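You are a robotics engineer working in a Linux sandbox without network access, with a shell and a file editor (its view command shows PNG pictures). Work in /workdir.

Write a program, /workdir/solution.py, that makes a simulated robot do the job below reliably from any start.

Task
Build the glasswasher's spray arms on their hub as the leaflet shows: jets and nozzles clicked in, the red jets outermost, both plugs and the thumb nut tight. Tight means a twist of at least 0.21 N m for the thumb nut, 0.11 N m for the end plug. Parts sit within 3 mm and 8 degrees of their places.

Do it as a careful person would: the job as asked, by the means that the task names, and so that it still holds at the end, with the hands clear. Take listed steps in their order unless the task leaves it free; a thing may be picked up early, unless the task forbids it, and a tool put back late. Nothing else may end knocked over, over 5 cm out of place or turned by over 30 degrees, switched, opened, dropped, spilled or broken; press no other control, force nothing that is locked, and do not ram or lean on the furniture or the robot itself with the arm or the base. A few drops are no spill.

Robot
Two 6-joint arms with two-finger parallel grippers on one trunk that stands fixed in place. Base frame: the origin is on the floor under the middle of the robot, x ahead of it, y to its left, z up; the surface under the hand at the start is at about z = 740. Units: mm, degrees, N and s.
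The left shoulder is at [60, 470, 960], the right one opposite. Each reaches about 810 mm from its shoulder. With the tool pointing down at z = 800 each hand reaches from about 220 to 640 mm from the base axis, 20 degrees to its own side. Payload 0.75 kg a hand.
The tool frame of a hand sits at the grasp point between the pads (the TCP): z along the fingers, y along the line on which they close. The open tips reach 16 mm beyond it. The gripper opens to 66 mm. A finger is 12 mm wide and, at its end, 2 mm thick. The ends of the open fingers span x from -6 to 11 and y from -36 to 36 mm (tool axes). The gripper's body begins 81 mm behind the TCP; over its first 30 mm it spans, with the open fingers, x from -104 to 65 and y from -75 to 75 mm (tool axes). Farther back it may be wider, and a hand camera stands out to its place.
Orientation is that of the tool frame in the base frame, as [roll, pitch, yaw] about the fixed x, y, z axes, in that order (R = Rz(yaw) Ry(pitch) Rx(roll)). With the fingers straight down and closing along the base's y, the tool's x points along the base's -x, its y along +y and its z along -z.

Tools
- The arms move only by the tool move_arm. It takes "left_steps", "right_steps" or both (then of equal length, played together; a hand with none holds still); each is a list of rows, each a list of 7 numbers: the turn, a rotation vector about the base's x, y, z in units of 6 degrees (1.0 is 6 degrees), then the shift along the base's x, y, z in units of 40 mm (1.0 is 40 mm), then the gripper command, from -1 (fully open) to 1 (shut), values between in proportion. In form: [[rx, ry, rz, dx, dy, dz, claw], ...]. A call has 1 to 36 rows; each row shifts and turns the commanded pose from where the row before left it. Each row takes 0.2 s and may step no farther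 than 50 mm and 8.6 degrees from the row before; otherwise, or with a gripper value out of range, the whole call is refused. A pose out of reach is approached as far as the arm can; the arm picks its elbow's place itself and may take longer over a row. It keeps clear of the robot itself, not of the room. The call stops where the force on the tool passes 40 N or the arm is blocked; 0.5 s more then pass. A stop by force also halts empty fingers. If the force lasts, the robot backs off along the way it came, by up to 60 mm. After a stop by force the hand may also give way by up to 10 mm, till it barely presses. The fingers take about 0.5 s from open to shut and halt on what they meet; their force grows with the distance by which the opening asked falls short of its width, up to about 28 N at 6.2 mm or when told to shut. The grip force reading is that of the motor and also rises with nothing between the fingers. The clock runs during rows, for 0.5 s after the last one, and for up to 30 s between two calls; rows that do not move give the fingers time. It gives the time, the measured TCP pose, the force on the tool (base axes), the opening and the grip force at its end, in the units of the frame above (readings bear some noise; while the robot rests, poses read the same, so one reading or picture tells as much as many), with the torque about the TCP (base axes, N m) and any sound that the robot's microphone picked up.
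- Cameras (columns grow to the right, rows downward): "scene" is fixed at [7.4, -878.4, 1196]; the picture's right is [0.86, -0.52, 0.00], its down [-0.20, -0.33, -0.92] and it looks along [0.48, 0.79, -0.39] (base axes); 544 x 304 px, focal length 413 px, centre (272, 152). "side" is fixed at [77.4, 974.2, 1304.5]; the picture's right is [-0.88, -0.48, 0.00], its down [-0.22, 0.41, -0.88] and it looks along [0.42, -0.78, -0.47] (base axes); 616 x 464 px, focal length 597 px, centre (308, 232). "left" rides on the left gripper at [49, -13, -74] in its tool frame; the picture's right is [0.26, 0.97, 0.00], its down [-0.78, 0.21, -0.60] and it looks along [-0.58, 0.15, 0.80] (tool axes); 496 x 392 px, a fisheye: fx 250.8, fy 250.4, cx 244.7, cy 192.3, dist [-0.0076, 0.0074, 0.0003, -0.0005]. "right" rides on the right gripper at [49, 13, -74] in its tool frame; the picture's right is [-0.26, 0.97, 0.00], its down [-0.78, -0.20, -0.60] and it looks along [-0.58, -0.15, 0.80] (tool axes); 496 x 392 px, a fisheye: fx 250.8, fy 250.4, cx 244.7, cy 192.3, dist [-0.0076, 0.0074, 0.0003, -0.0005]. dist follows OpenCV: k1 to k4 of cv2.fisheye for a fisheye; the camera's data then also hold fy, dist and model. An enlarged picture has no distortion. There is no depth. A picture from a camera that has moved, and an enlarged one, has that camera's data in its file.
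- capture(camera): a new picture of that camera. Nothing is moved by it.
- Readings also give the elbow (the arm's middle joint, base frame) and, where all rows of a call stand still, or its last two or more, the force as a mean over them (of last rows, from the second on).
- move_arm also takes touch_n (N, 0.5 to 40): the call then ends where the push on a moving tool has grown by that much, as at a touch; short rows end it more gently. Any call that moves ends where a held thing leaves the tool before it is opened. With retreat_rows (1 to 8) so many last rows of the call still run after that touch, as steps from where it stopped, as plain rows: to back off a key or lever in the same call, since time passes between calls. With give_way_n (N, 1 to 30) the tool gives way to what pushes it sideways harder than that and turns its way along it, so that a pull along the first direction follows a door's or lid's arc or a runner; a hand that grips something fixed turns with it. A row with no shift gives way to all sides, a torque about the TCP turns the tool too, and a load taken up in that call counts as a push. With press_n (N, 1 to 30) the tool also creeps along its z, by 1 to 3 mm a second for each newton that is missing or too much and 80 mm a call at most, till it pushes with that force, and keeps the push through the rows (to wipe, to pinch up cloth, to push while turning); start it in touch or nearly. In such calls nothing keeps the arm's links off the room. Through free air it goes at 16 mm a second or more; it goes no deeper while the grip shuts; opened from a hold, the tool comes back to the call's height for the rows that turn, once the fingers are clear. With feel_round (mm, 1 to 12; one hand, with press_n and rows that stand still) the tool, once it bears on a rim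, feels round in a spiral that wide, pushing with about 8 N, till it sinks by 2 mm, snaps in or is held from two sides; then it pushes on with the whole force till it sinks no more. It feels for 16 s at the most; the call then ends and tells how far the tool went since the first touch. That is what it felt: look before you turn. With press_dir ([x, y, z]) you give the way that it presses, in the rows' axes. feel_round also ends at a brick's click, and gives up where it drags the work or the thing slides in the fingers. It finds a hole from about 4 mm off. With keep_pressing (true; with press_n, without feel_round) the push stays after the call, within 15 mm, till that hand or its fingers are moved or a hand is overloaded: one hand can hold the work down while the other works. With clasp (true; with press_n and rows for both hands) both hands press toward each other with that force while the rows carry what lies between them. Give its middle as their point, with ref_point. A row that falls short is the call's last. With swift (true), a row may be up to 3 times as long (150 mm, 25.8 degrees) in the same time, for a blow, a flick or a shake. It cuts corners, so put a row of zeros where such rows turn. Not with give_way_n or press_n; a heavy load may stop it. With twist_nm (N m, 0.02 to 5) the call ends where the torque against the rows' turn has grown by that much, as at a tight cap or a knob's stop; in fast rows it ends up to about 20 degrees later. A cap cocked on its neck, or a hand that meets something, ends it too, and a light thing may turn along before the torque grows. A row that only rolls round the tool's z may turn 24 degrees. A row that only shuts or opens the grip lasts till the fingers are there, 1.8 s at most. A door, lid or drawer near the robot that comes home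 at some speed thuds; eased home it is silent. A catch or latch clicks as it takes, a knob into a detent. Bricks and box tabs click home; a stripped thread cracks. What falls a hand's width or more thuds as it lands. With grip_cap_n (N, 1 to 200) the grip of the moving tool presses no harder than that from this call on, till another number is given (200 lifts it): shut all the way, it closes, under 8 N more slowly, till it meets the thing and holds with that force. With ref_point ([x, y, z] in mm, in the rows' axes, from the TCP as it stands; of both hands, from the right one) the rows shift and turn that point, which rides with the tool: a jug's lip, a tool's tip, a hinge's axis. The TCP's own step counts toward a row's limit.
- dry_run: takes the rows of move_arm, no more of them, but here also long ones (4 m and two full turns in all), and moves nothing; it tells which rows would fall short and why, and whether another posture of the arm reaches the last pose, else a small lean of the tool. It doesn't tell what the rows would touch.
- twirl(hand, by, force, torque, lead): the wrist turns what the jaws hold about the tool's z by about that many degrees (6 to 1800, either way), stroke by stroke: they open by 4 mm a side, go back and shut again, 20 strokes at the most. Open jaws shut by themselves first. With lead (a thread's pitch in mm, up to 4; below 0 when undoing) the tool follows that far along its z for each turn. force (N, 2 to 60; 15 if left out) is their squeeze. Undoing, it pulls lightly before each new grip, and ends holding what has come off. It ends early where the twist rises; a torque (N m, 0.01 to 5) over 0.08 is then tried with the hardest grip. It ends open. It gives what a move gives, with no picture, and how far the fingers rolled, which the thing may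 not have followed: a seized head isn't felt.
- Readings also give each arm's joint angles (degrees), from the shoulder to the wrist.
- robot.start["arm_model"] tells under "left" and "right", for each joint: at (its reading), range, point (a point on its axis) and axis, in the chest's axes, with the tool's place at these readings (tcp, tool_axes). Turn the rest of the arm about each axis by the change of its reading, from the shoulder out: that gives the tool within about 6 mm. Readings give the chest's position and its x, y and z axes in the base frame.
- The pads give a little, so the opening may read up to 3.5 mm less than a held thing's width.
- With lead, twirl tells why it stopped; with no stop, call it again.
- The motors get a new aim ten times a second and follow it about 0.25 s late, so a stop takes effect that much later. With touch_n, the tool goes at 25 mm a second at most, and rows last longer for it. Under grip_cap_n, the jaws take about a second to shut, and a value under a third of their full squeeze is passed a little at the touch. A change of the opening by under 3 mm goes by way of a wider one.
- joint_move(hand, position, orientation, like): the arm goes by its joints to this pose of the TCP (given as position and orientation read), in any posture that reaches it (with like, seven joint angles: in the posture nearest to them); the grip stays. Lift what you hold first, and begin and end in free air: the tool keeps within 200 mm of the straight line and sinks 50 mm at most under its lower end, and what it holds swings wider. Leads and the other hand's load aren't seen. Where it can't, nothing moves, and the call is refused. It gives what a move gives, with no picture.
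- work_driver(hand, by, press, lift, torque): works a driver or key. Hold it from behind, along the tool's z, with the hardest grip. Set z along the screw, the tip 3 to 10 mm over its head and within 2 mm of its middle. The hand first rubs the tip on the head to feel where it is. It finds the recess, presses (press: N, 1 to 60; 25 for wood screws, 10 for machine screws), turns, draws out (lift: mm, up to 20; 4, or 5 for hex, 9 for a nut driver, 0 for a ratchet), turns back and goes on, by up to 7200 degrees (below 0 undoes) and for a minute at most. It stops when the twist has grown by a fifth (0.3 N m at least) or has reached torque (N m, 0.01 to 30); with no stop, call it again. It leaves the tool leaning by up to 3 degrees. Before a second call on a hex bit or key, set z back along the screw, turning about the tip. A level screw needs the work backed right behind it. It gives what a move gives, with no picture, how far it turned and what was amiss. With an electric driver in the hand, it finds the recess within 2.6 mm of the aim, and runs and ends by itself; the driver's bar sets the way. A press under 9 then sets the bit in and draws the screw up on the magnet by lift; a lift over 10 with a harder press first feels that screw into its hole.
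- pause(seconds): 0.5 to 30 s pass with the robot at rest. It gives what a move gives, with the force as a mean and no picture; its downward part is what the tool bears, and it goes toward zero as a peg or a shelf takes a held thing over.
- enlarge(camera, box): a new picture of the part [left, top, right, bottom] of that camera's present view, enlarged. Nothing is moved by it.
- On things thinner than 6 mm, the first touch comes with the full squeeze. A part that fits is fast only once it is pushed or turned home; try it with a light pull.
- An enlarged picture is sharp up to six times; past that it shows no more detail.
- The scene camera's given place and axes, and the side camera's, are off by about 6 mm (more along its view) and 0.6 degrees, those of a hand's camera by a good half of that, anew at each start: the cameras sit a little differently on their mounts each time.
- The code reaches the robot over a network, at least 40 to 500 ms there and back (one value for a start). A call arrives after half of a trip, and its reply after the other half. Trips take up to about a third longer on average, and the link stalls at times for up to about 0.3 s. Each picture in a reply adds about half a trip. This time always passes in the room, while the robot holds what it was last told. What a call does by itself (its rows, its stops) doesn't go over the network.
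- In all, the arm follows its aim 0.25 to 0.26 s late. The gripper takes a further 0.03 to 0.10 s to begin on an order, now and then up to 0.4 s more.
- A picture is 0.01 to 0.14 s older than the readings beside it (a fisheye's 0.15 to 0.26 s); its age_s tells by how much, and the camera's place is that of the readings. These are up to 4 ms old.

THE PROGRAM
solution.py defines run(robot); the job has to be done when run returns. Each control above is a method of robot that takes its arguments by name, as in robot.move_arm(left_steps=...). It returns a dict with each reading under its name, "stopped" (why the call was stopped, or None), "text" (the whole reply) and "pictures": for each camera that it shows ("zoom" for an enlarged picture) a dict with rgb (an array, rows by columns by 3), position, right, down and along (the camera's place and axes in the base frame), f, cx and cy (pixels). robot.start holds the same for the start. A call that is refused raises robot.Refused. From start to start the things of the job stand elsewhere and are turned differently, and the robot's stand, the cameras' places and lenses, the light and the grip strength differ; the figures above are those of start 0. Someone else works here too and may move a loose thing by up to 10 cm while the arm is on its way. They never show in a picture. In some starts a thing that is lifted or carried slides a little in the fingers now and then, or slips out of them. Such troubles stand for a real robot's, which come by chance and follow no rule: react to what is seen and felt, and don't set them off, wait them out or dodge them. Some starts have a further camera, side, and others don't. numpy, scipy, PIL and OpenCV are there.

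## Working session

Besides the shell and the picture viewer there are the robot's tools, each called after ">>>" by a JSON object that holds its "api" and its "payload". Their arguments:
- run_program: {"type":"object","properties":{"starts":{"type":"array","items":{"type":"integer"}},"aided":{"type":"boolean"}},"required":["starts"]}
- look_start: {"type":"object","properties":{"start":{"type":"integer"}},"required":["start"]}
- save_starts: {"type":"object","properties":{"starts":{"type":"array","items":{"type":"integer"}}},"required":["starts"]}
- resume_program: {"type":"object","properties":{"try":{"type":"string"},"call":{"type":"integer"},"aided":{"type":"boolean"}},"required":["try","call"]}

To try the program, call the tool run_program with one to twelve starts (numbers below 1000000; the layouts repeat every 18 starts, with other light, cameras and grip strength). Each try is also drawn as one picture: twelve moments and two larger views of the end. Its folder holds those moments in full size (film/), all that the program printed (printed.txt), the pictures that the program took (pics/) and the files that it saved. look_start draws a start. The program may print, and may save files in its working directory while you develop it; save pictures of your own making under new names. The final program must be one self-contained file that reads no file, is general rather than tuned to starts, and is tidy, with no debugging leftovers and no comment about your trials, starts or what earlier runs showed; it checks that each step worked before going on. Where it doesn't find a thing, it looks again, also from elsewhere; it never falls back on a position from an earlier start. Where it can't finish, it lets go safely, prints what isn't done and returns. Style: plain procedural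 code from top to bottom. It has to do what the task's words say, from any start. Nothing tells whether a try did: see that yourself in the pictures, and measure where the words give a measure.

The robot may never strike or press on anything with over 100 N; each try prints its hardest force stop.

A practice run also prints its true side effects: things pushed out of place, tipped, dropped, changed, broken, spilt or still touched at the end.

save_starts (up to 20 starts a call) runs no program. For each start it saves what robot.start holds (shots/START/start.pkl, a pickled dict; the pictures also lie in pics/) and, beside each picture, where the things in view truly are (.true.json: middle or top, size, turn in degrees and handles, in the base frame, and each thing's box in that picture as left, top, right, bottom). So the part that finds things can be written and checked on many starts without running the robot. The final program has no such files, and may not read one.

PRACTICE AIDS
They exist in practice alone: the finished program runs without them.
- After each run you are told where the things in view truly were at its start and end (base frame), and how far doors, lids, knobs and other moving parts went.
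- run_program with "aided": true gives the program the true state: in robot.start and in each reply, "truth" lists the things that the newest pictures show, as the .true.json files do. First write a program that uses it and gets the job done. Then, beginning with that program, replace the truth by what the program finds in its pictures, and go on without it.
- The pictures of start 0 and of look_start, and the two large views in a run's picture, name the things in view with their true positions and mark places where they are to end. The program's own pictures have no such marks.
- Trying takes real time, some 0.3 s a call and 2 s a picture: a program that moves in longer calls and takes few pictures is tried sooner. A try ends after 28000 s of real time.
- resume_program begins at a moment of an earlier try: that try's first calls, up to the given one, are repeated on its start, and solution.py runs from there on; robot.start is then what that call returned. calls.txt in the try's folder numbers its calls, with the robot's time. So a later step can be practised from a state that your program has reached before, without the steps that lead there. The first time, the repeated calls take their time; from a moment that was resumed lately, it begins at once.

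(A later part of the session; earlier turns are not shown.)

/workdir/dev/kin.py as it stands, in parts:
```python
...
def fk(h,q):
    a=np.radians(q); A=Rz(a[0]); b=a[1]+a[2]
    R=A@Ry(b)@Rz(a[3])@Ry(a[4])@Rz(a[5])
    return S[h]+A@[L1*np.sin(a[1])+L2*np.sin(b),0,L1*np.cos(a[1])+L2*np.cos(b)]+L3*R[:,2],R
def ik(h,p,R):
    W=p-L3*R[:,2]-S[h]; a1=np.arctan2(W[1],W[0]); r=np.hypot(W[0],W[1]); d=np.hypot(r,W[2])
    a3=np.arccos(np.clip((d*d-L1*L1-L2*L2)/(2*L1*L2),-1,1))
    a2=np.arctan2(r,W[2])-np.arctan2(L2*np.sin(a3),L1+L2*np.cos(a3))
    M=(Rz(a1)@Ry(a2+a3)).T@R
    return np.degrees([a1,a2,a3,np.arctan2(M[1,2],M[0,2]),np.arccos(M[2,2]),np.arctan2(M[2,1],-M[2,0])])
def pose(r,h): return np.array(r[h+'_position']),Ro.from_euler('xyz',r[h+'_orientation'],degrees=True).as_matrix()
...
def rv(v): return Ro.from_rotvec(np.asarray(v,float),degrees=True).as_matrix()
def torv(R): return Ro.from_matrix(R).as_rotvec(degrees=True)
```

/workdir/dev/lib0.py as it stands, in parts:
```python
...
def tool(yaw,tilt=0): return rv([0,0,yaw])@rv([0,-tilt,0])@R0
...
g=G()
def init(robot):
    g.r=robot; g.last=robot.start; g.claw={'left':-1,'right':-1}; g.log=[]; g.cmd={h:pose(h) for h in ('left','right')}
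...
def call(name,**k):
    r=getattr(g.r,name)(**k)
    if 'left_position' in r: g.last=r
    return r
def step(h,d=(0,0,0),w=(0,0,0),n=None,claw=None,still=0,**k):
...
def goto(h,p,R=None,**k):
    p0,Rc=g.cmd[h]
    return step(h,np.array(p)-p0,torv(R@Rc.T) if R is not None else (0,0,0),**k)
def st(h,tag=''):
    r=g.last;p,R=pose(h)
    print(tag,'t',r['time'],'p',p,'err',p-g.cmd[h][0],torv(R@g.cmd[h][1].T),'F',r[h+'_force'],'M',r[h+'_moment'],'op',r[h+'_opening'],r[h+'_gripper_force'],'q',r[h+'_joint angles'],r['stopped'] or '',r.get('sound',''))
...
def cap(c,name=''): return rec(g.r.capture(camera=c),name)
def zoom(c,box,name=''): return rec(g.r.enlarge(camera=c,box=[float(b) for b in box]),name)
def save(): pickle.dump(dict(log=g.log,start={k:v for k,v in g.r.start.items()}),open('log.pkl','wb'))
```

```bash
cd /workdir/dev; cat > mnt.py <<'E'
from kin import *
import pickle
for h in ('left','right'):
    A=[];B=[];Sh=[]
    for i in range(36):
        s=pickle.load(open(f'../shots/{i}/start.pkl','rb')); p=s['pictures'][h]
        t,R=pose(s,h); Rc=np.c_[p['right'],p['down'],p['along']]
        A.append(R.T@Rc);B.append(R.T@(p['position']-t))
    print(h,np.round(np.mean(B,0),2),np.std(B,0),np.round(Ro.from_matrix(A).mean().as_matrix(),4).tolist(),np.std(A,0).max())
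L=pickle.load(open(f'../runs/009_start0/log.pkl','rb'))['log']
print(L[0]['truth'][1])
E
python3 mnt.py
cat > ba3.py <<'E'
from kin import *
import pickle,sys
from scipy.optimize import least_squares
MT={'left':np.array([48.6,-12.9,-73.9]),'right':np.array([48.6,12.9,-73.9])}
RL=np.array([[0.2566,-0.7761,-0.5761],[0.9665,0.2060,0.1529],[0,-0.5960,0.8030]]); RL=Ro.from_matrix(RL).as_matrix()
MR={'left':RL,'right':np.diag([1,-1,1.])@RL@np.diag([-1,1,1.])}
for run in sys.argv[1:]:
  B=pickle.load(open(f'ba_{run}.pkl','rb'))
  I=[i for i,e in enumerate(B['L']) if B['cnt'][i]>45]
  H=[B['L'][i]['name'] for i in I]; q=[]
  for i,h in zip(I,H):
      p=B['L'][i]['pic']; R=np.c_[p['right'],p['down'],p['along']]@MR[h].T; q.append(ik(h,p['position']-R@MT[h],R))
  q=np.array(q)
  def f(X,mode):
      out=[];Rg=rv(X[34:37])
      for k,(i,h) in enumerate(zip(I,H)):
          x=X[:17] if h=='left' else X[17:34]
          a=np.radians(q[k]);b=a[1]+a[2]; dq=x[:6].copy()
          y=X[12:17]
          if mode>=1: dq[1]+=y[0]*np.sin(a[1])+y[1]*np.sin(b); dq[2]+=y[2]*np.sin(b); dq[4]+=y[3]*np.sin(b+a[4]); dq[3]+=y[4]*np.sin(a[3])*np.sin(a[4])
          t,R=fk(h,q[k]+dq)
          O=Rg@(B['O'][i]-[400,0,900])*(1+X[40]/100)+[400,0,900]+X[37:40]
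          out.append(np.r_[torv(Rg@B['R'][i]@(R@rv(x[6:9])@MR[h]).T)*7,O-t-R@(MT[h]+x[9:12])])
      return np.r_[np.ravel(out),X/np.r_[np.tile([1,1,1,3,3,3]+[.3]*3+[2.5]*3+[1]*5,2),[50]*7]*.4]
  for mode in (0,1):
      r=least_squares(f,np.zeros(41),args=(mode,),loss='soft_l1',f_scale=.6)
      e=r.fun[:-41].reshape(-1,6)/[7,7,7,1,1,1]
      print(run,len(I),mode,'L',r.x[:12],'R',r.x[17:29],'\n   sag',r.x[12:17],'g',r.x[34:],'res',e.std(0))
  if run[-1]=='2':
      for h in ('left','right'):
        for k in range(len(I)):
          if H[k]==h: print(h[0],np.round(q[k]),e[k],B['cnt'][I[k]])
E
python3 ba3.py 009_start0 009_start1 009_start2
```

```text
left [ 48.55 -12.86 -73.61] [0.29 0.29 0.27] [[0.2562, -0.7756, -0.5769], [0.9666, 0.2055, 0.153], [-0.0001, -0.5968, 0.8024]] 0.001040902042423158
right [ 48.55  12.84 -74.11] [0.67 0.57 0.34] [[-0.2558, -0.7758, -0.5767], [0.9667, -0.2053, -0.1526], [-0.0, -0.5966, 0.8025]] 0.0011227606336747002
{'name': 'scrap screen', 'centre': [551.0, -278.0, 757.0], 'size': [117.0, 117.0, 26.0], 'yaw': -90.0, 'tilt': 0, 'foot_top_z': [744.0, 770.0]}
009_start0 25 0 L [ 0.74 -0.07 -0.05 -1.83  0.82  2.89 -0.25 -0.02  0.01  2.6   0.21 -6.56] R [-0.73  0.15 -0.26  2.44  0.98 -2.54  0.04 -0.04 -0.02  0.11  0.05  3.77] 
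   sag [ 0.  0.  0.  0. -0.] g [ 0.7   0.57  0.01 -3.3   3.81  1.8   0.61] res [0.08 0.14 0.09 0.51 0.39 0.41]
009_start0 25 1 L [ 0.74  0.2  -0.69 -1.84  0.85  2.91 -0.24  0.04  0.02  2.52  0.2  -7.09] R [-0.7   0.41 -0.82  2.44  0.88 -2.53 -0.03 -0.01 -0.02 -0.06  0.11  3.41] 
   sag [ 0.04 -0.25  0.69 -0.23  0.16] g [ 0.73  0.67  0.   -3.56  4.02  1.77  0.58] res [0.07 0.12 0.08 0.52 0.38 0.42]
009_start1 19 0 L [-1.49 -0.26 -0.59  3.54 -0.6  -1.53  0.14 -0.17 -0.01 -0.9   0.1  -0.02] R [ -0.22   0.64  -2.05  -0.98   2.45   0.82   0.29  -0.56   0.02   9.39  -0.07 -15.92] 
   sag [-0. -0. -0.  0. -0.] g [-1.09 -0.51 -0.71 -0.52 -7.4  12.    0.51] res [0.09 0.13 0.09 0.72 0.83 0.93]
009_start1 19 1 L [-1.48 -0.54  0.5   3.49 -0.51 -1.51  0.15 -0.11 -0.01 -0.95  0.16 -0.7 ] R [ -0.35   0.39  -0.88  -0.94   2.5    0.63   0.28  -0.38   0.02   9.14  -0.5  -17.72] 
   sag [ 0.    0.4  -1.33 -0.39  0.25] g [-1.13 -0.46 -0.69  0.12 -8.15 13.04  0.63] res [0.08 0.12 0.09 0.7  0.81 0.94]
009_start2 34 0 L [-0.39 -0.3   0.33  0.06 -2.    4.1   0.13  0.    0.05  3.58 -2.94 -0.02] R [-0.84 -0.11 -0.14  1.3   0.62 -2.29  0.3  -0.09  0.   -0.67 -2.79 -1.43] 
   sag [ 0.  0.  0.  0. -0.] g [-0.27 -0.55 -0.08  1.25 -3.98  0.49  0.65] res [0.03 0.08 0.05 0.5  0.31 0.46]
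009_start2 34 1 L [-0.41  0.96  0.13 -0.01 -2.05  4.11  0.12  0.03  0.05  3.61 -2.95  0.03] R [-0.84  1.14 -0.34  1.26  0.6  -2.28  0.29 -0.08  0.01 -0.62 -2.9  -1.79] 
   sag [ 0.08 -1.31  0.24 -0.16  0.06] g [-0.31 -0.51 -0.08  1.11 -4.31  0.33  0.65] res [0.03 0.06 0.05 0.48 0.32 0.44]
l [ 0. 18. 93. -2. 71. 75.] [-0.01  0.01 -0.04  0.18  0.49 -0.34] 100.0
l [ 1. 18. 93. -2. 69. 75.] [-0.04  0.04 -0.07  0.34  0.28 -0.33] 90.0
l [ 2. 21. 93. -5. 68. 79.] [-0.   -0.   -0.04  0.06  0.15 -0.2 ] 105.0
l [ 3. 21. 92. -5. 71. 78.] [-0.02  0.03 -0.05  0.17  0.32 -0.39] 97.0
l [-25.  23.  77. -11.  58.  25.] [-0.03  0.    0.01  0.38 -0.2  -0.05] 178.0
l [-12.  20.  85. -20.  64.  57.] [ 0.02 -0.    0.06 -0.43 -0.18  0.47] 195.0
l [-12.  21.  85. -21.  64.  58.] [ 0.02 -0.01  0.05 -0.23 -0.01  0.38] 216.0
l [-13.  19.  85. -19.  65.  56.] [ 0.02 -0.03  0.05 -0.58 -0.14  0.37] 206.0
l [-12.  21.  85. -21.  66.  58.] [ 0.07 -0.03  0.08 -1.   -0.31  0.24] 217.0
l [ 12.  14. 102. -25.  70. 101.] [-0.03  0.04  0.03  1.45 -0.45 -0.53] 121.0
l [-35.   5. 102.  -1.  63.  -3.] [-0.03 -0.04 -0.03  0.77 -0.01  0.03] 139.0
l [-27.   8. 101.  15.  51. -40.] [-0.    0.2  -0.1   0.04  0.14  1.59] 47.0
l [-24.  30.  68.  -1.  95.   0.] [ 0.04 -0.05  0.08 -0.62 -0.4   0.35] 68.0
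l [-11.  45.  51.   1.  90.  37.] [-0.02  0.05 -0.   -0.16  0.67 -0.01] 101.0
r [  9.  20.  87.  -4.  85. -21.] [ 0.03  0.01 -0.01  0.36 -0.28  0.15] 181.0
r [  9.  21.  87.  -5.  85. -21.] [-0.01  0.01 -0.01  0.22  0.01  0.05] 182.0
r [ 10.  21.  85.  -6.  88. -22.] [ 0.01  0.06 -0.02  0.59 -0.14  0.06] 173.0
r [ 10.  20.  89.  -6.  85. -21.] [-0.02 -0.02 -0.01  0.25  0.13 -0.02] 165.0
r [  3.  44.  49.   1. 101.   2.] [-0.07 -0.01 -0.03 -0.01  0.46 -0.05] 77.0
r [ 8. 16. 82. -3. 74. 22.] [ 0.04  0.04 -0.04 -0.13  0.2  -0.1 ] 120.0
r [10. 27. 82.  1. 65. -2.] [ 0.05  0.01  0.06  0.08 -0.44  0.33] 197.0
r [22. 18. 90.  3. 75. 39.] [ 0.04  0.04  0.    0.05 -0.27  0.19] 141.0
r [23. 18. 91.  2. 73. 40.] [ 0.01  0.01 -0.01 -0.06 -0.02  0.18] 143.0
r [23. 17. 92.  2. 74. 39.] [ 0.01 -0.   -0.   -0.16 -0.23 -0.12] 176.0
r [20. 17. 92.  4. 74. 38.] [-0.    0.01 -0.03 -0.17 -0.15  0.21] 149.0
r [ 16.   6. 105.  -0.  59.   5.] [-0.06 -0.03 -0.05 -0.12  0.51 -0.07] 263.0
r [ 19.  32.  66.   9.  59. -20.] [-0.01 -0.05  0.03 -0.66  0.33 -0.53] 152.0
r [ -9.   8.  94.  19.  73. -72.] [ 0.02 -0.04  0.05 -0.26  0.19 -0.04] 98.0
r [ 22.   1. 111.   0.  67.  22.] [ 0.01 -0.01  0.01  0.08 -0.45 -0.11] 172.0
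r [  5.  28.  77.  -7.  84. -47.] [ 0.02  0.01 -0.02  0.32 -0.29  0.13] 114.0
r [ 17.  -2. 105.   3.  50.  -6.] [-0.06  0.06 -0.02 -0.03  0.48  0.11] 232.0
r [ 3.  8. 99.  0. 79. -0.] [-0.04 -0.05 -0.03  0.1   0.41 -0.61] 167.0
r [ 23.  29.  73.  23.  56. -45.] [ 0.   -0.21  0.12 -1.19 -0.17 -1.35] 89.0
r [ 19.   9. 109.   3.  66.  37.] [ 0.02 -0.04 -0.    0.14 -0.3   0.  ] 110.0
```

```bash
cd /workdir
cat > dev/e5.py <<'E'
def jm(h,p,R):
    r=call('joint_move',hand=h,position=[float(x) for x in p],orientation=[float(x) for x in Ro.from_matrix(R).as_euler('xyz',degrees=True)]); g.cmd[h]=(np.array(p,float),R)
def tr(n): return [ (t['centre'],t['yaw'],t['tilt']) for t in g.last['truth'] if n in t['name']]
def pp(pic,X):
    Y=(np.array(X,float)-pic['position'])@np.c_[pic['right'],pic['down'],pic['along']]
    return np.array([pic['cx']+pic['f']*Y[0]/Y[2],pic['cy']+pic['f']*Y[1]/Y[2]])
def run(robot):
    init(robot)
    jm('right',[350,-350,1000],tool(0))
    h='left'
    cam=robot.start['pictures']['side']; P=np.array([480,330,930.])
    v=P+[0,0,50]-cam['position']; v/=np.linalg.norm(v); z=np.array([0,0,-1.]); z-=v*(z@v); z/=np.linalg.norm(z)
    for name,R in (('y',np.c_[np.cross(v,z),v,z]),('y2',np.c_[np.cross(-v,z),-v,z]),('x',np.c_[-v,np.cross(z,-v),z])):
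        try: jm(h,P,R)
        except Exception as e: print(name,e); continue
        for claw in (-1,0.45,1):
            step(h,claw=claw,still=3)
            p,Rr=pose(h)
            u=pp(cam,p-100*Rr[:,2]); zoom('side',[u[0]-130,max(0,u[1]-110),u[0]+130,u[1]+110],f'{name}{claw}')
            if claw!=0.45: u=pp(cam,p-15*Rr[:,2]); zoom('side',[u[0]-50,u[1]-40,u[0]+50,u[1]+40],f'{name}{claw}z')
    jm(h,[520,250,900],tool(-20,20))
    for claw in (-1,-0.5,0,0.45,1):
        step(h,claw=claw,still=3); cap(h,f'f{claw}'); zoom(h,[100,50,400,350],f'f{claw}')
    # drag
    step(h,claw=-1)
    R=tool(-45,30); z=R[:,2]
    X=np.array([545,0,825.])
    goto(h,[470,75,950],R); goto(h,X-70*z); goto(h,X,n=7,still=2); cap(h,'at'); st(h)
    step(h,claw=1); st(h,'shut'); cap(h,'shut')
    for i in range(9):
        step(h,[-10,3,0],n=2,still=2); print(pose(h)[0]-g.cmd[h][0],g.last['left_mean force'],g.last['left_opening'],tr('hub'))
    cap(h,'end'); cap('side','end')
    save()
    print('\n'*40)
E
cat dev/lib0.py dev/e5.py > solution.py
```

```text
(no output)
```

>>> {"api": "run_program", "payload": {"starts": [1], "aided": true}}

```text
start 1: the program ran to its end; ended at 58 s after 62 calls; force stops 0; side effects: none; picture: runs/010_start1/film.png
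truly, at the start (base frame, mm): spray arm hub middle [545.0, 0.0, 816.0], turned -90.0 degrees; scrap screen middle [605.0, -370.0, 757.0], turned -90.0 degrees; bearing ring middle [623.0, 161.0, 746.0], turned 68.0 degrees; wash arm middle [540.0, 265.0, 759.0], turned 0.0 degrees; spacer sleeve middle [539.0, 140.0, 753.0], turned -57.0 degrees; rinse arm middle [540.0, 340.0, 756.0], turned -90.0 degrees; thrust washer middle [339.0, 200.0, 744.0], turned 75.0 degrees; thumb nut middle [582.0, -507.0, 750.0], turned 11.0 degrees; wash jet middle [367.0, -259.0, 755.0], turned 58.0 degrees; wash jet middle [432.0, -148.0, 751.0], turned 72.0 degrees; wash jet middle [337.0, -393.0, 751.0], turned 15.0 degrees; wash jet middle [367.0, -309.0, 755.0], turned 89.0 degrees; drive jet middle [575.0, -191.0, 751.0], turned -94.0 degrees; drive jet middle [379.0, -45.0, 751.0], turned 122.0 degrees; end plug middle [525.0, -183.0, 756.0], turned 77.0 degrees; end plug middle [546.0, -271.0, 760.0], turned -11.0 degrees
truly, at the end (base frame, mm): spray arm hub middle [501.0, 28.0, 816.0], turned -72.0 degrees; scrap screen middle [605.0, -370.0, 757.0], turned -90.0 degrees; bearing ring middle [623.0, 161.0, 746.0], turned 68.0 degrees; wash arm middle [540.0, 265.0, 759.0], turned 0.0 degrees; spacer sleeve middle [528.0, 158.0, 753.0], turned -73.0 degrees; rinse arm middle [540.0, 340.0, 756.0], turned -90.0 degrees; thrust washer middle [339.0, 200.0, 744.0], turned 75.0 degrees; thumb nut middle [582.0, -507.0, 750.0], turned 11.0 degrees; wash jet middle [367.0, -259.0, 755.0], turned 58.0 degrees; wash jet middle [432.0, -148.0, 751.0], turned 72.0 degrees; wash jet middle [337.0, -393.0, 751.0], turned 15.0 degrees; wash jet middle [367.0, -309.0, 755.0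], turned 89.0 degrees; drive jet middle [575.0, -191.0, 751.0], turned -94.0 degrees; drive jet middle [379.0, -45.0, 751.0], turned 122.0 degrees; end plug middle [525.0, -183.0, 756.0], turned 77.0 degrees; end plug middle [546.0, -271.0, 760.0], turned -11.0 degrees
 t 43.9 p [540.    3.3 810.7] err [ -5.    3.3 -14.3] [1.  1.3 0. ] F [-4.5, 3.7, 1.9] M [-0.02, -0.01, 0.01] op 66.1 0.0 q [44.0, 58.0, 0.0, 47.9, 0.8, 45.8, -1.4]  
shut t 45.2 p [547.7   9.9 812.9] err [  2.7   9.9 -12.1] [0.9 1.3 1. ] F [-4.5, 7.3, 4.2] M [-0.28, 0.36, -0.12] op 19.8 32.9 q [43.1, 58.1, 0.0, 47.3, 0.9, 46.2, -1.4]  
[ 12.1   8.6 -12.1] [16.73, -13.11, -0.36] 20.0 [([545.0, 0.0, 816.0], -90.0, 0)]
[ 15.7  11.2 -12.1] [17.27, -11.9, 0.24] 19.8 [([539.0, 5.0, 816.0], -87.0, 0)]
[ 19.   13.9 -12.3] [17.44, -11.07, 0.02] 19.8 [([533.0, 10.0, 816.0], -85.0, 0)]
[ 21.6  16.9 -12.4] [17.82, -10.13, -0.11] 19.6 [([526.0, 15.0, 816.0], -83.0, 0)]
[ 22.3  20.  -12.4] [17.33, -9.1, -0.13] 19.4 [([517.0, 20.0, 816.0], -79.0, 0)]
[ 25.1  21.4 -12.5] [17.39, -8.09, -0.08] 19.3 [([511.0, 24.0, 816.0], -76.0, 0)]
[ 26.   23.4 -12.5] [17.74, -7.05, 0.2] 18.9 [([502.0, 28.0, 816.0], -73.0, 0)]
STOPPED stopped in row 4 (left hand): the held thing left the tool; the commanded pose is now the measured one
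[0. 0. 0.] [2.74, -0.76, -0.15] 0.0 [([501.0, 28.0, 816.0], -72.0, 0)]
[ 4.7  3.3 -6.6] [4.17, -4.05, -2.08] 0.0 [([501.0, 28.0, 816.0], -72.0, 0)]
```

```bash
cd /workdir; ls; ls dev runs; cat dev/lib0.py; cat dev/kin.py
```

```text
dev
pics
runs
shots
solution.py
start0
dev:
ba.py
ba2.py
ba3.py
ba_009_start0.pkl
ba_009_start1.pkl
ba_009_start2.pkl
e1.py
e2.py
e3.py
e4.py
e5.py
err0.py
fr.py
kin.py
leaf.png
lib0.py
m_scene_0.png
m_scene_1.png
m_side_0.png
m_side_1.png
mnt.py
mont.py
z0.png
z1.png
z2.png

runs:
002_start1
003_start0
004_start0
005_start0
007_start0
008_start0
009_start0
009_start1
009_start2
010_start1
import numpy as np, cv2, time, pickle
from scipy.spatial.transform import Rotation as Ro
np.set_printoptions(precision=1,suppress=True,linewidth=200)
R0=np.diag([-1.,1,-1])
def rv(v): return Ro.from_rotvec(np.asarray(v,float),degrees=True).as_matrix()
def torv(R): return Ro.from_matrix(R).as_rotvec(degrees=True)
def tool(yaw,tilt=0): return rv([0,0,yaw])@rv([0,-tilt,0])@R0
class G: pass
g=G()
def init(robot):
    g.r=robot; g.last=robot.start; g.claw={'left':-1,'right':-1}; g.log=[]; g.cmd={h:pose(h) for h in ('left','right')}
def pose(h,r=None):
    r=r or g.last
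    return np.array(r[h+'_position']), Ro.from_euler('xyz',r[h+'_orientation'],degrees=True).as_matrix()
def call(name,**k):
    r=getattr(g.r,name)(**k)
    if 'left_position' in r: g.last=r
    return r
def step(h,d=(0,0,0),w=(0,0,0),n=None,claw=None,still=0,**k):
    if claw is not None: g.claw[h]=claw
    d=np.array(d,float);w=np.array(w,float)
    n=n or int(max(1,np.ceil(np.linalg.norm(d)/35),np.ceil(np.linalg.norm(w)/8)))
    rows=[[*(w/n/6),*(d/n/40),g.claw[h]]]*n+[[0,0,0,0,0,0,g.claw[h]]]*still
    p,R=g.cmd[h]; g.cmd[h]=(p+d,rv(w)@R)
    for i in range(0,len(rows),36):
        r=call('move_arm',**{h+'_steps':[[float(x) for x in row] for row in rows[i:i+36]]},**k)
        if r['stopped']: print('STOPPED',r['stopped']); g.cmd[h]=pose(h); break
    return r
def goto(h,p,R=None,**k):
    p0,Rc=g.cmd[h]
    return step(h,np.array(p)-p0,torv(R@Rc.T) if R is not None else (0,0,0),**k)
def st(h,tag=''):
    r=g.last;p,R=pose(h)
    print(tag,'t',r['time'],'p',p,'err',p-g.cmd[h][0],torv(R@g.cmd[h][1].T),'F',r[h+'_force'],'M',r[h+'_moment'],'op',r[h+'_opening'],r[h+'_gripper_force'],'q',r[h+'_joint angles'],r['stopped'] or '',r.get('sound',''))
def rec(r,name):
    e={k:v for k,v in g.last.items() if k not in('pictures','truth')}
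    p=list(r['pictures'].values())[0]
    g.log.append(dict(name=name,read=e,pic=p,truth=r.get('truth')))
    return p
def cap(c,name=''): return rec(g.r.capture(camera=c),name)
def zoom(c,box,name=''): return rec(g.r.enlarge(camera=c,box=[float(b) for b in box]),name)
def save(): pickle.dump(dict(log=g.log,start={k:v for k,v in g.r.start.items()}),open('log.pkl','wb'))
import numpy as np
from scipy.spatial.transform import Rotation as Ro
np.set_printoptions(precision=2,suppress=True,linewidth=200)
L1,L2,L3=305.94,300.,200.
S={'left':np.array([60,470,960.]),'right':np.array([60,-470,960.])}
def Rz(a): c,s=np.cos(a),np.sin(a); return np.array([[c,-s,0],[s,c,0],[0,0,1]])
def Ry(a): c,s=np.cos(a),np.sin(a); return np.array([[c,0,s],[0,1,0],[-s,0,c]])
def fk(h,q):
    a=np.radians(q); A=Rz(a[0]); b=a[1]+a[2]
    R=A@Ry(b)@Rz(a[3])@Ry(a[4])@Rz(a[5])
    return S[h]+A@[L1*np.sin(a[1])+L2*np.sin(b),0,L1*np.cos(a[1])+L2*np.cos(b)]+L3*R[:,2],R
def ik(h,p,R):
    W=p-L3*R[:,2]-S[h]; a1=np.arctan2(W[1],W[0]); r=np.hypot(W[0],W[1]); d=np.hypot(r,W[2])
    a3=np.arccos(np.clip((d*d-L1*L1-L2*L2)/(2*L1*L2),-1,1))
    a2=np.arctan2(r,W[2])-np.arctan2(L2*np.sin(a3),L1+L2*np.cos(a3))
    M=(Rz(a1)@Ry(a2+a3)).T@R
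    return np.degrees([a1,a2,a3,np.arctan2(M[1,2],M[0,2]),np.arccos(M[2,2]),np.arctan2(M[2,1],-M[2,0])])
def pose(r,h): return np.array(r[h+'_position']),Ro.from_euler('xyz',r[h+'_orientation'],degrees=True).as_matrix()
def qread(r,h):
    j=np.array(r[h+'_joint angles']); s=-1 if h=='left' else 1
    return j[[0,1,3,4,5,6]]
def qread(r,h):
    j=np.array(r[h+'_joint angles'])[[0,1,3,4,5,6]]
    return j*([-1,1,1,-1,1,-1] if h=='left' else 1)+[0,11.2,-11.2,0,0,0]
def rv(v): return Ro.from_rotvec(np.asarray(v,float),degrees=True).as_matrix()
def torv(R): return Ro.from_matrix(R).as_rotvec(degrees=True)
```

```bash
cd /workdir; cat dev/e5.py; cat dev/mont.py; cat dev/ba3.py; nproc; free -g; python3 -c "import numpy, scipy, cv2, PIL; print(numpy.__version__, scipy.__version__, cv2.__version__, PIL.__version__)"; python3 --version; pip list 2>/dev/null | head -50
```

```text
def jm(h,p,R):
    r=call('joint_move',hand=h,position=[float(x) for x in p],orientation=[float(x) for x in Ro.from_matrix(R).as_euler('xyz',degrees=True)]); g.cmd[h]=(np.array(p,float),R)
def tr(n): return [ (t['centre'],t['yaw'],t['tilt']) for t in g.last['truth'] if n in t['name']]
def pp(pic,X):
    Y=(np.array(X,float)-pic['position'])@np.c_[pic['right'],pic['down'],pic['along']]
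    return np.array([pic['cx']+pic['f']*Y[0]/Y[2],pic['cy']+pic['f']*Y[1]/Y[2]])
def run(robot):
    init(robot)
    jm('right',[350,-350,1000],tool(0))
    h='left'
    cam=robot.start['pictures']['side']; P=np.array([480,330,930.])
    v=P+[0,0,50]-cam['position']; v/=np.linalg.norm(v); z=np.array([0,0,-1.]); z-=v*(z@v); z/=np.linalg.norm(z)
    for name,R in (('y',np.c_[np.cross(v,z),v,z]),('y2',np.c_[np.cross(-v,z),-v,z]),('x',np.c_[-v,np.cross(z,-v),z])):
        try: jm(h,P,R)
        except Exception as e: print(name,e); continue
        for claw in (-1,0.45,1):
            step(h,claw=claw,still=3)
            p,Rr=pose(h)
            u=pp(cam,p-100*Rr[:,2]); zoom('side',[u[0]-130,max(0,u[1]-110),u[0]+130,u[1]+110],f'{name}{claw}')
            if claw!=0.45: u=pp(cam,p-15*Rr[:,2]); zoom('side',[u[0]-50,u[1]-40,u[0]+50,u[1]+40],f'{name}{claw}z')
    jm(h,[520,250,900],tool(-20,20))
    for claw in (-1,-0.5,0,0.45,1):
        step(h,claw=claw,still=3); cap(h,f'f{claw}'); zoom(h,[100,50,400,350],f'f{claw}')
    # drag
    step(h,claw=-1)
    R=tool(-45,30); z=R[:,2]
    X=np.array([545,0,825.])
    goto(h,[470,75,950],R); goto(h,X-70*z); goto(h,X,n=7,still=2); cap(h,'at'); st(h)
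    step(h,claw=1); st(h,'shut'); cap(h,'shut')
    for i in range(9):
        step(h,[-10,3,0],n=2,still=2); print(pose(h)[0]-g.cmd[h][0],g.last['left_mean force'],g.last['left_opening'],tr('hub'))
    cap(h,'end'); cap('side','end')
    save()
    print('\n'*40)
import pickle, numpy as np, cv2, json, os
for cam in ['scene','side']:
    ims=[]
    for i in range(18):
        s=pickle.load(open(f'shots/{i}/start.pkl','rb'))
        p=s['pictures'].get(cam)
        if p is None: 
            print(i,cam,'none'); continue
        print(i,cam,p['rgb'].shape,p['position'],p['along'],p['f'])
        im=p['rgb'][:,:,::-1].copy()
        cv2.putText(im,str(i),(5,25),0,0.9,(0,255,255),2)
        ims.append(im)
    H=max(i.shape[0] for i in ims);W=max(i.shape[1] for i in ims)
    for k in range(0,len(ims),9):
        M=np.zeros((H*3,W*3,3),np.uint8)
        for j,im in enumerate(ims[k:k+9]):
            M[j//3*H:j//3*H+im.shape[0], j%3*W:j%3*W+im.shape[1]]=im
        cv2.imwrite(f'dev/m_{cam}_{k//9}.png',M)
for i in range(18):
    s=pickle.load(open(f'shots/{i}/start.pkl','rb'))
    for c in ['left','right']:
        p=s['pictures'][c]; print(i,c,p['rgb'].shape,p['f'],p['cx'],p['cy'],p.get('dist'),s[c+'_position'], s['arm_model'][c]['point'][1], s['chest position'])
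from kin import *
import pickle,sys
from scipy.optimize import least_squares
MT={'left':np.array([48.6,-12.9,-73.9]),'right':np.array([48.6,12.9,-73.9])}
RL=np.array([[0.2566,-0.7761,-0.5761],[0.9665,0.2060,0.1529],[0,-0.5960,0.8030]]); RL=Ro.from_matrix(RL).as_matrix()
MR={'left':RL,'right':np.diag([1,-1,1.])@RL@np.diag([-1,1,1.])}
for run in sys.argv[1:]:
  B=pickle.load(open(f'ba_{run}.pkl','rb'))
  I=[i for i,e in enumerate(B['L']) if B['cnt'][i]>45]
  H=[B['L'][i]['name'] for i in I]; q=[]
  for i,h in zip(I,H):
      p=B['L'][i]['pic']; R=np.c_[p['right'],p['down'],p['along']]@MR[h].T; q.append(ik(h,p['position']-R@MT[h],R))
  q=np.array(q)
  def f(X,mode):
      out=[];Rg=rv(X[34:37])
      for k,(i,h) in enumerate(zip(I,H)):
          x=X[:17] if h=='left' else X[17:34]
          a=np.radians(q[k]);b=a[1]+a[2]; dq=x[:6].copy()
          y=X[12:17]
          if mode>=1: dq[1]+=y[0]*np.sin(a[1])+y[1]*np.sin(b); dq[2]+=y[2]*np.sin(b); dq[4]+=y[3]*np.sin(b+a[4]); dq[3]+=y[4]*np.sin(a[3])*np.sin(a[4])
          t,R=fk(h,q[k]+dq)
          O=Rg@(B['O'][i]-[400,0,900])*(1+X[40]/100)+[400,0,900]+X[37:40]
          out.append(np.r_[torv(Rg@B['R'][i]@(R@rv(x[6:9])@MR[h]).T)*7,O-t-R@(MT[h]+x[9:12])])
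      return np.r_[np.ravel(out),X/np.r_[np.tile([1,1,1,3,3,3]+[.3]*3+[2.5]*3+[1]*5,2),[50]*7]*.4]
  for mode in (0,1):
      r=least_squares(f,np.zeros(41),args=(mode,),loss='soft_l1',f_scale=.6)
      e=r.fun[:-41].reshape(-1,6)/[7,7,7,1,1,1]
      print(run,len(I),mode,'L',r.x[:12],'R',r.x[17:29],'\n   sag',r.x[12:17],'g',r.x[34:],'res',e.std(0))
  if run[-1]=='2':
      for h in ('left','right'):
        for k in range(len(I)):
          if H[k]==h: print(h[0],np.round(q[k]),e[k],B['cnt'][I[k]])
2
               total        used        free      shared  buff/cache   available
Mem:               3           0           3           0           0           3
Swap:              0           0           0
2.3.5 1.16.1 4.12.0 12.3.0
Python 3.13.15
```

```bash
cd /workdir; cat > dev/v.py <<'E'
import pickle,sys,numpy as np,cv2
def montage(ims,cols=3,w=None,names=None):
    H=max(i.shape[0] for i in ims);W=max(i.shape[1] for i in ims)
    rows=(len(ims)+cols-1)//cols
    M=np.zeros((H*rows,W*cols,3),np.uint8)
    for j,im in enumerate(ims):
        im=im.copy()
        if names: cv2.putText(im,str(names[j]),(5,20),0,0.6,(255,255,0),2)
        M[j//cols*H:j//cols*H+im.shape[0], j%cols*W:j%cols*W+im.shape[1]]=im
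    return M
def write(name,im): cv2.imwrite(name,np.ascontiguousarray(im[:,:,::-1]))
if __name__=='__main__':
    L=pickle.load(open(f'runs/{sys.argv[1]}/log.pkl','rb'))['log']
    if len(sys.argv)<3:
        for i,e in enumerate(L): print(i,e['name'],e['pic']['rgb'].shape)
    else:
        I=[int(a) for a in sys.argv[2].split(',')]
        write('dev/o.png',montage([L[i]['pic']['rgb'] for i in I],int(sys.argv[3]) if len(sys.argv)>3 else 3,names=[f"{i} {L[i]['name']}" for i in I]))
E
python3 dev/v.py 010_start1; python3 dev/v.py 007_start0
```

```text
0 y-1 (464, 616, 3)
1 y-1z (464, 616, 3)
2 y0.45 (464, 616, 3)
3 y1 (464, 616, 3)
4 y1z (464, 616, 3)
5 y2-1 (464, 616, 3)
6 y2-1z (464, 616, 3)
7 y20.45 (464, 616, 3)
8 y21 (464, 616, 3)
9 y21z (464, 616, 3)
10 x-1 (464, 616, 3)
11 x-1z (464, 616, 3)
12 x0.45 (464, 616, 3)
13 x1 (464, 616, 3)
14 x1z (464, 616, 3)
15 f-1 (392, 496, 3)
16 f-1 (496, 496, 3)
17 f-0.5 (392, 496, 3)
18 f-0.5 (496, 496, 3)
19 f0 (392, 496, 3)
20 f0 (496, 496, 3)
21 f0.45 (392, 496, 3)
22 f0.45 (496, 496, 3)
23 f1 (392, 496, 3)
24 f1 (496, 496, 3)
25 at (392, 496, 3)
26 shut (392, 496, 3)
27 end (392, 496, 3)
28 end (464, 616, 3)
0 jet (392, 496, 3)
1 jet (496, 496, 3)
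2 jet (392, 496, 3)
3 jet (496, 496, 3)
4 plug (392, 496, 3)
5 plug (496, 496, 3)
6 plug (392, 496, 3)
7 plug (496, 496, 3)
8 screen (392, 496, 3)
9 screen (496, 496, 3)
10 screen (392, 496, 3)
11 screen (496, 496, 3)
12 rack (392, 496, 3)
13 rack (496, 496, 3)
14 red (392, 496, 3)
15 red (496, 496, 3)
16 red (392, 496, 3)
17 red (496, 496, 3)
18 nut (392, 496, 3)
19 nut (496, 496, 3)
20 washer (392, 496, 3)
21 washer (496, 496, 3)
22 washer (392, 496, 3)
23 washer (496, 496, 3)
24 sleeve (392, 496, 3)
25 sleeve (496, 496, 3)
26 ring (392, 496, 3)
27 ring (496, 496, 3)
28 wash (392, 496, 3)
29 wash (496, 496, 3)
30 wash (392, 496, 3)
31 wash (496, 496, 3)
32 wash2 (392, 496, 3)
33 wash2 (496, 496, 3)
34 wash2 (392, 496, 3)
35 wash2 (496, 496, 3)
36 rinse (392, 496, 3)
37 rinse (496, 496, 3)
38 rinse (392, 496, 3)
39 rinse (496, 496, 3)
40 rinse2 (392, 496, 3)
41 rinse2 (496, 496, 3)
42 rinse2 (392, 496, 3)
43 rinse2 (496, 496, 3)
44 hubtop (392, 496, 3)
45 hubtop (496, 496, 3)
46 hubtop (392, 496, 3)
47 hubtop (496, 496, 3)
48 hub (392, 496, 3)
49 hub (496, 496, 3)
50 hub (392, 496, 3)
51 hub (496, 496, 3)
```

```bash
cd /workdir; python3 dev/v.py 010_start1 0,1,5,6,10,11,13,14 2; cp dev/o.png dev/o1.png;  python3 dev/v.py 010_start1 15,16,20,21,22,24,25,26,27 3
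```

```text
(no output)
```

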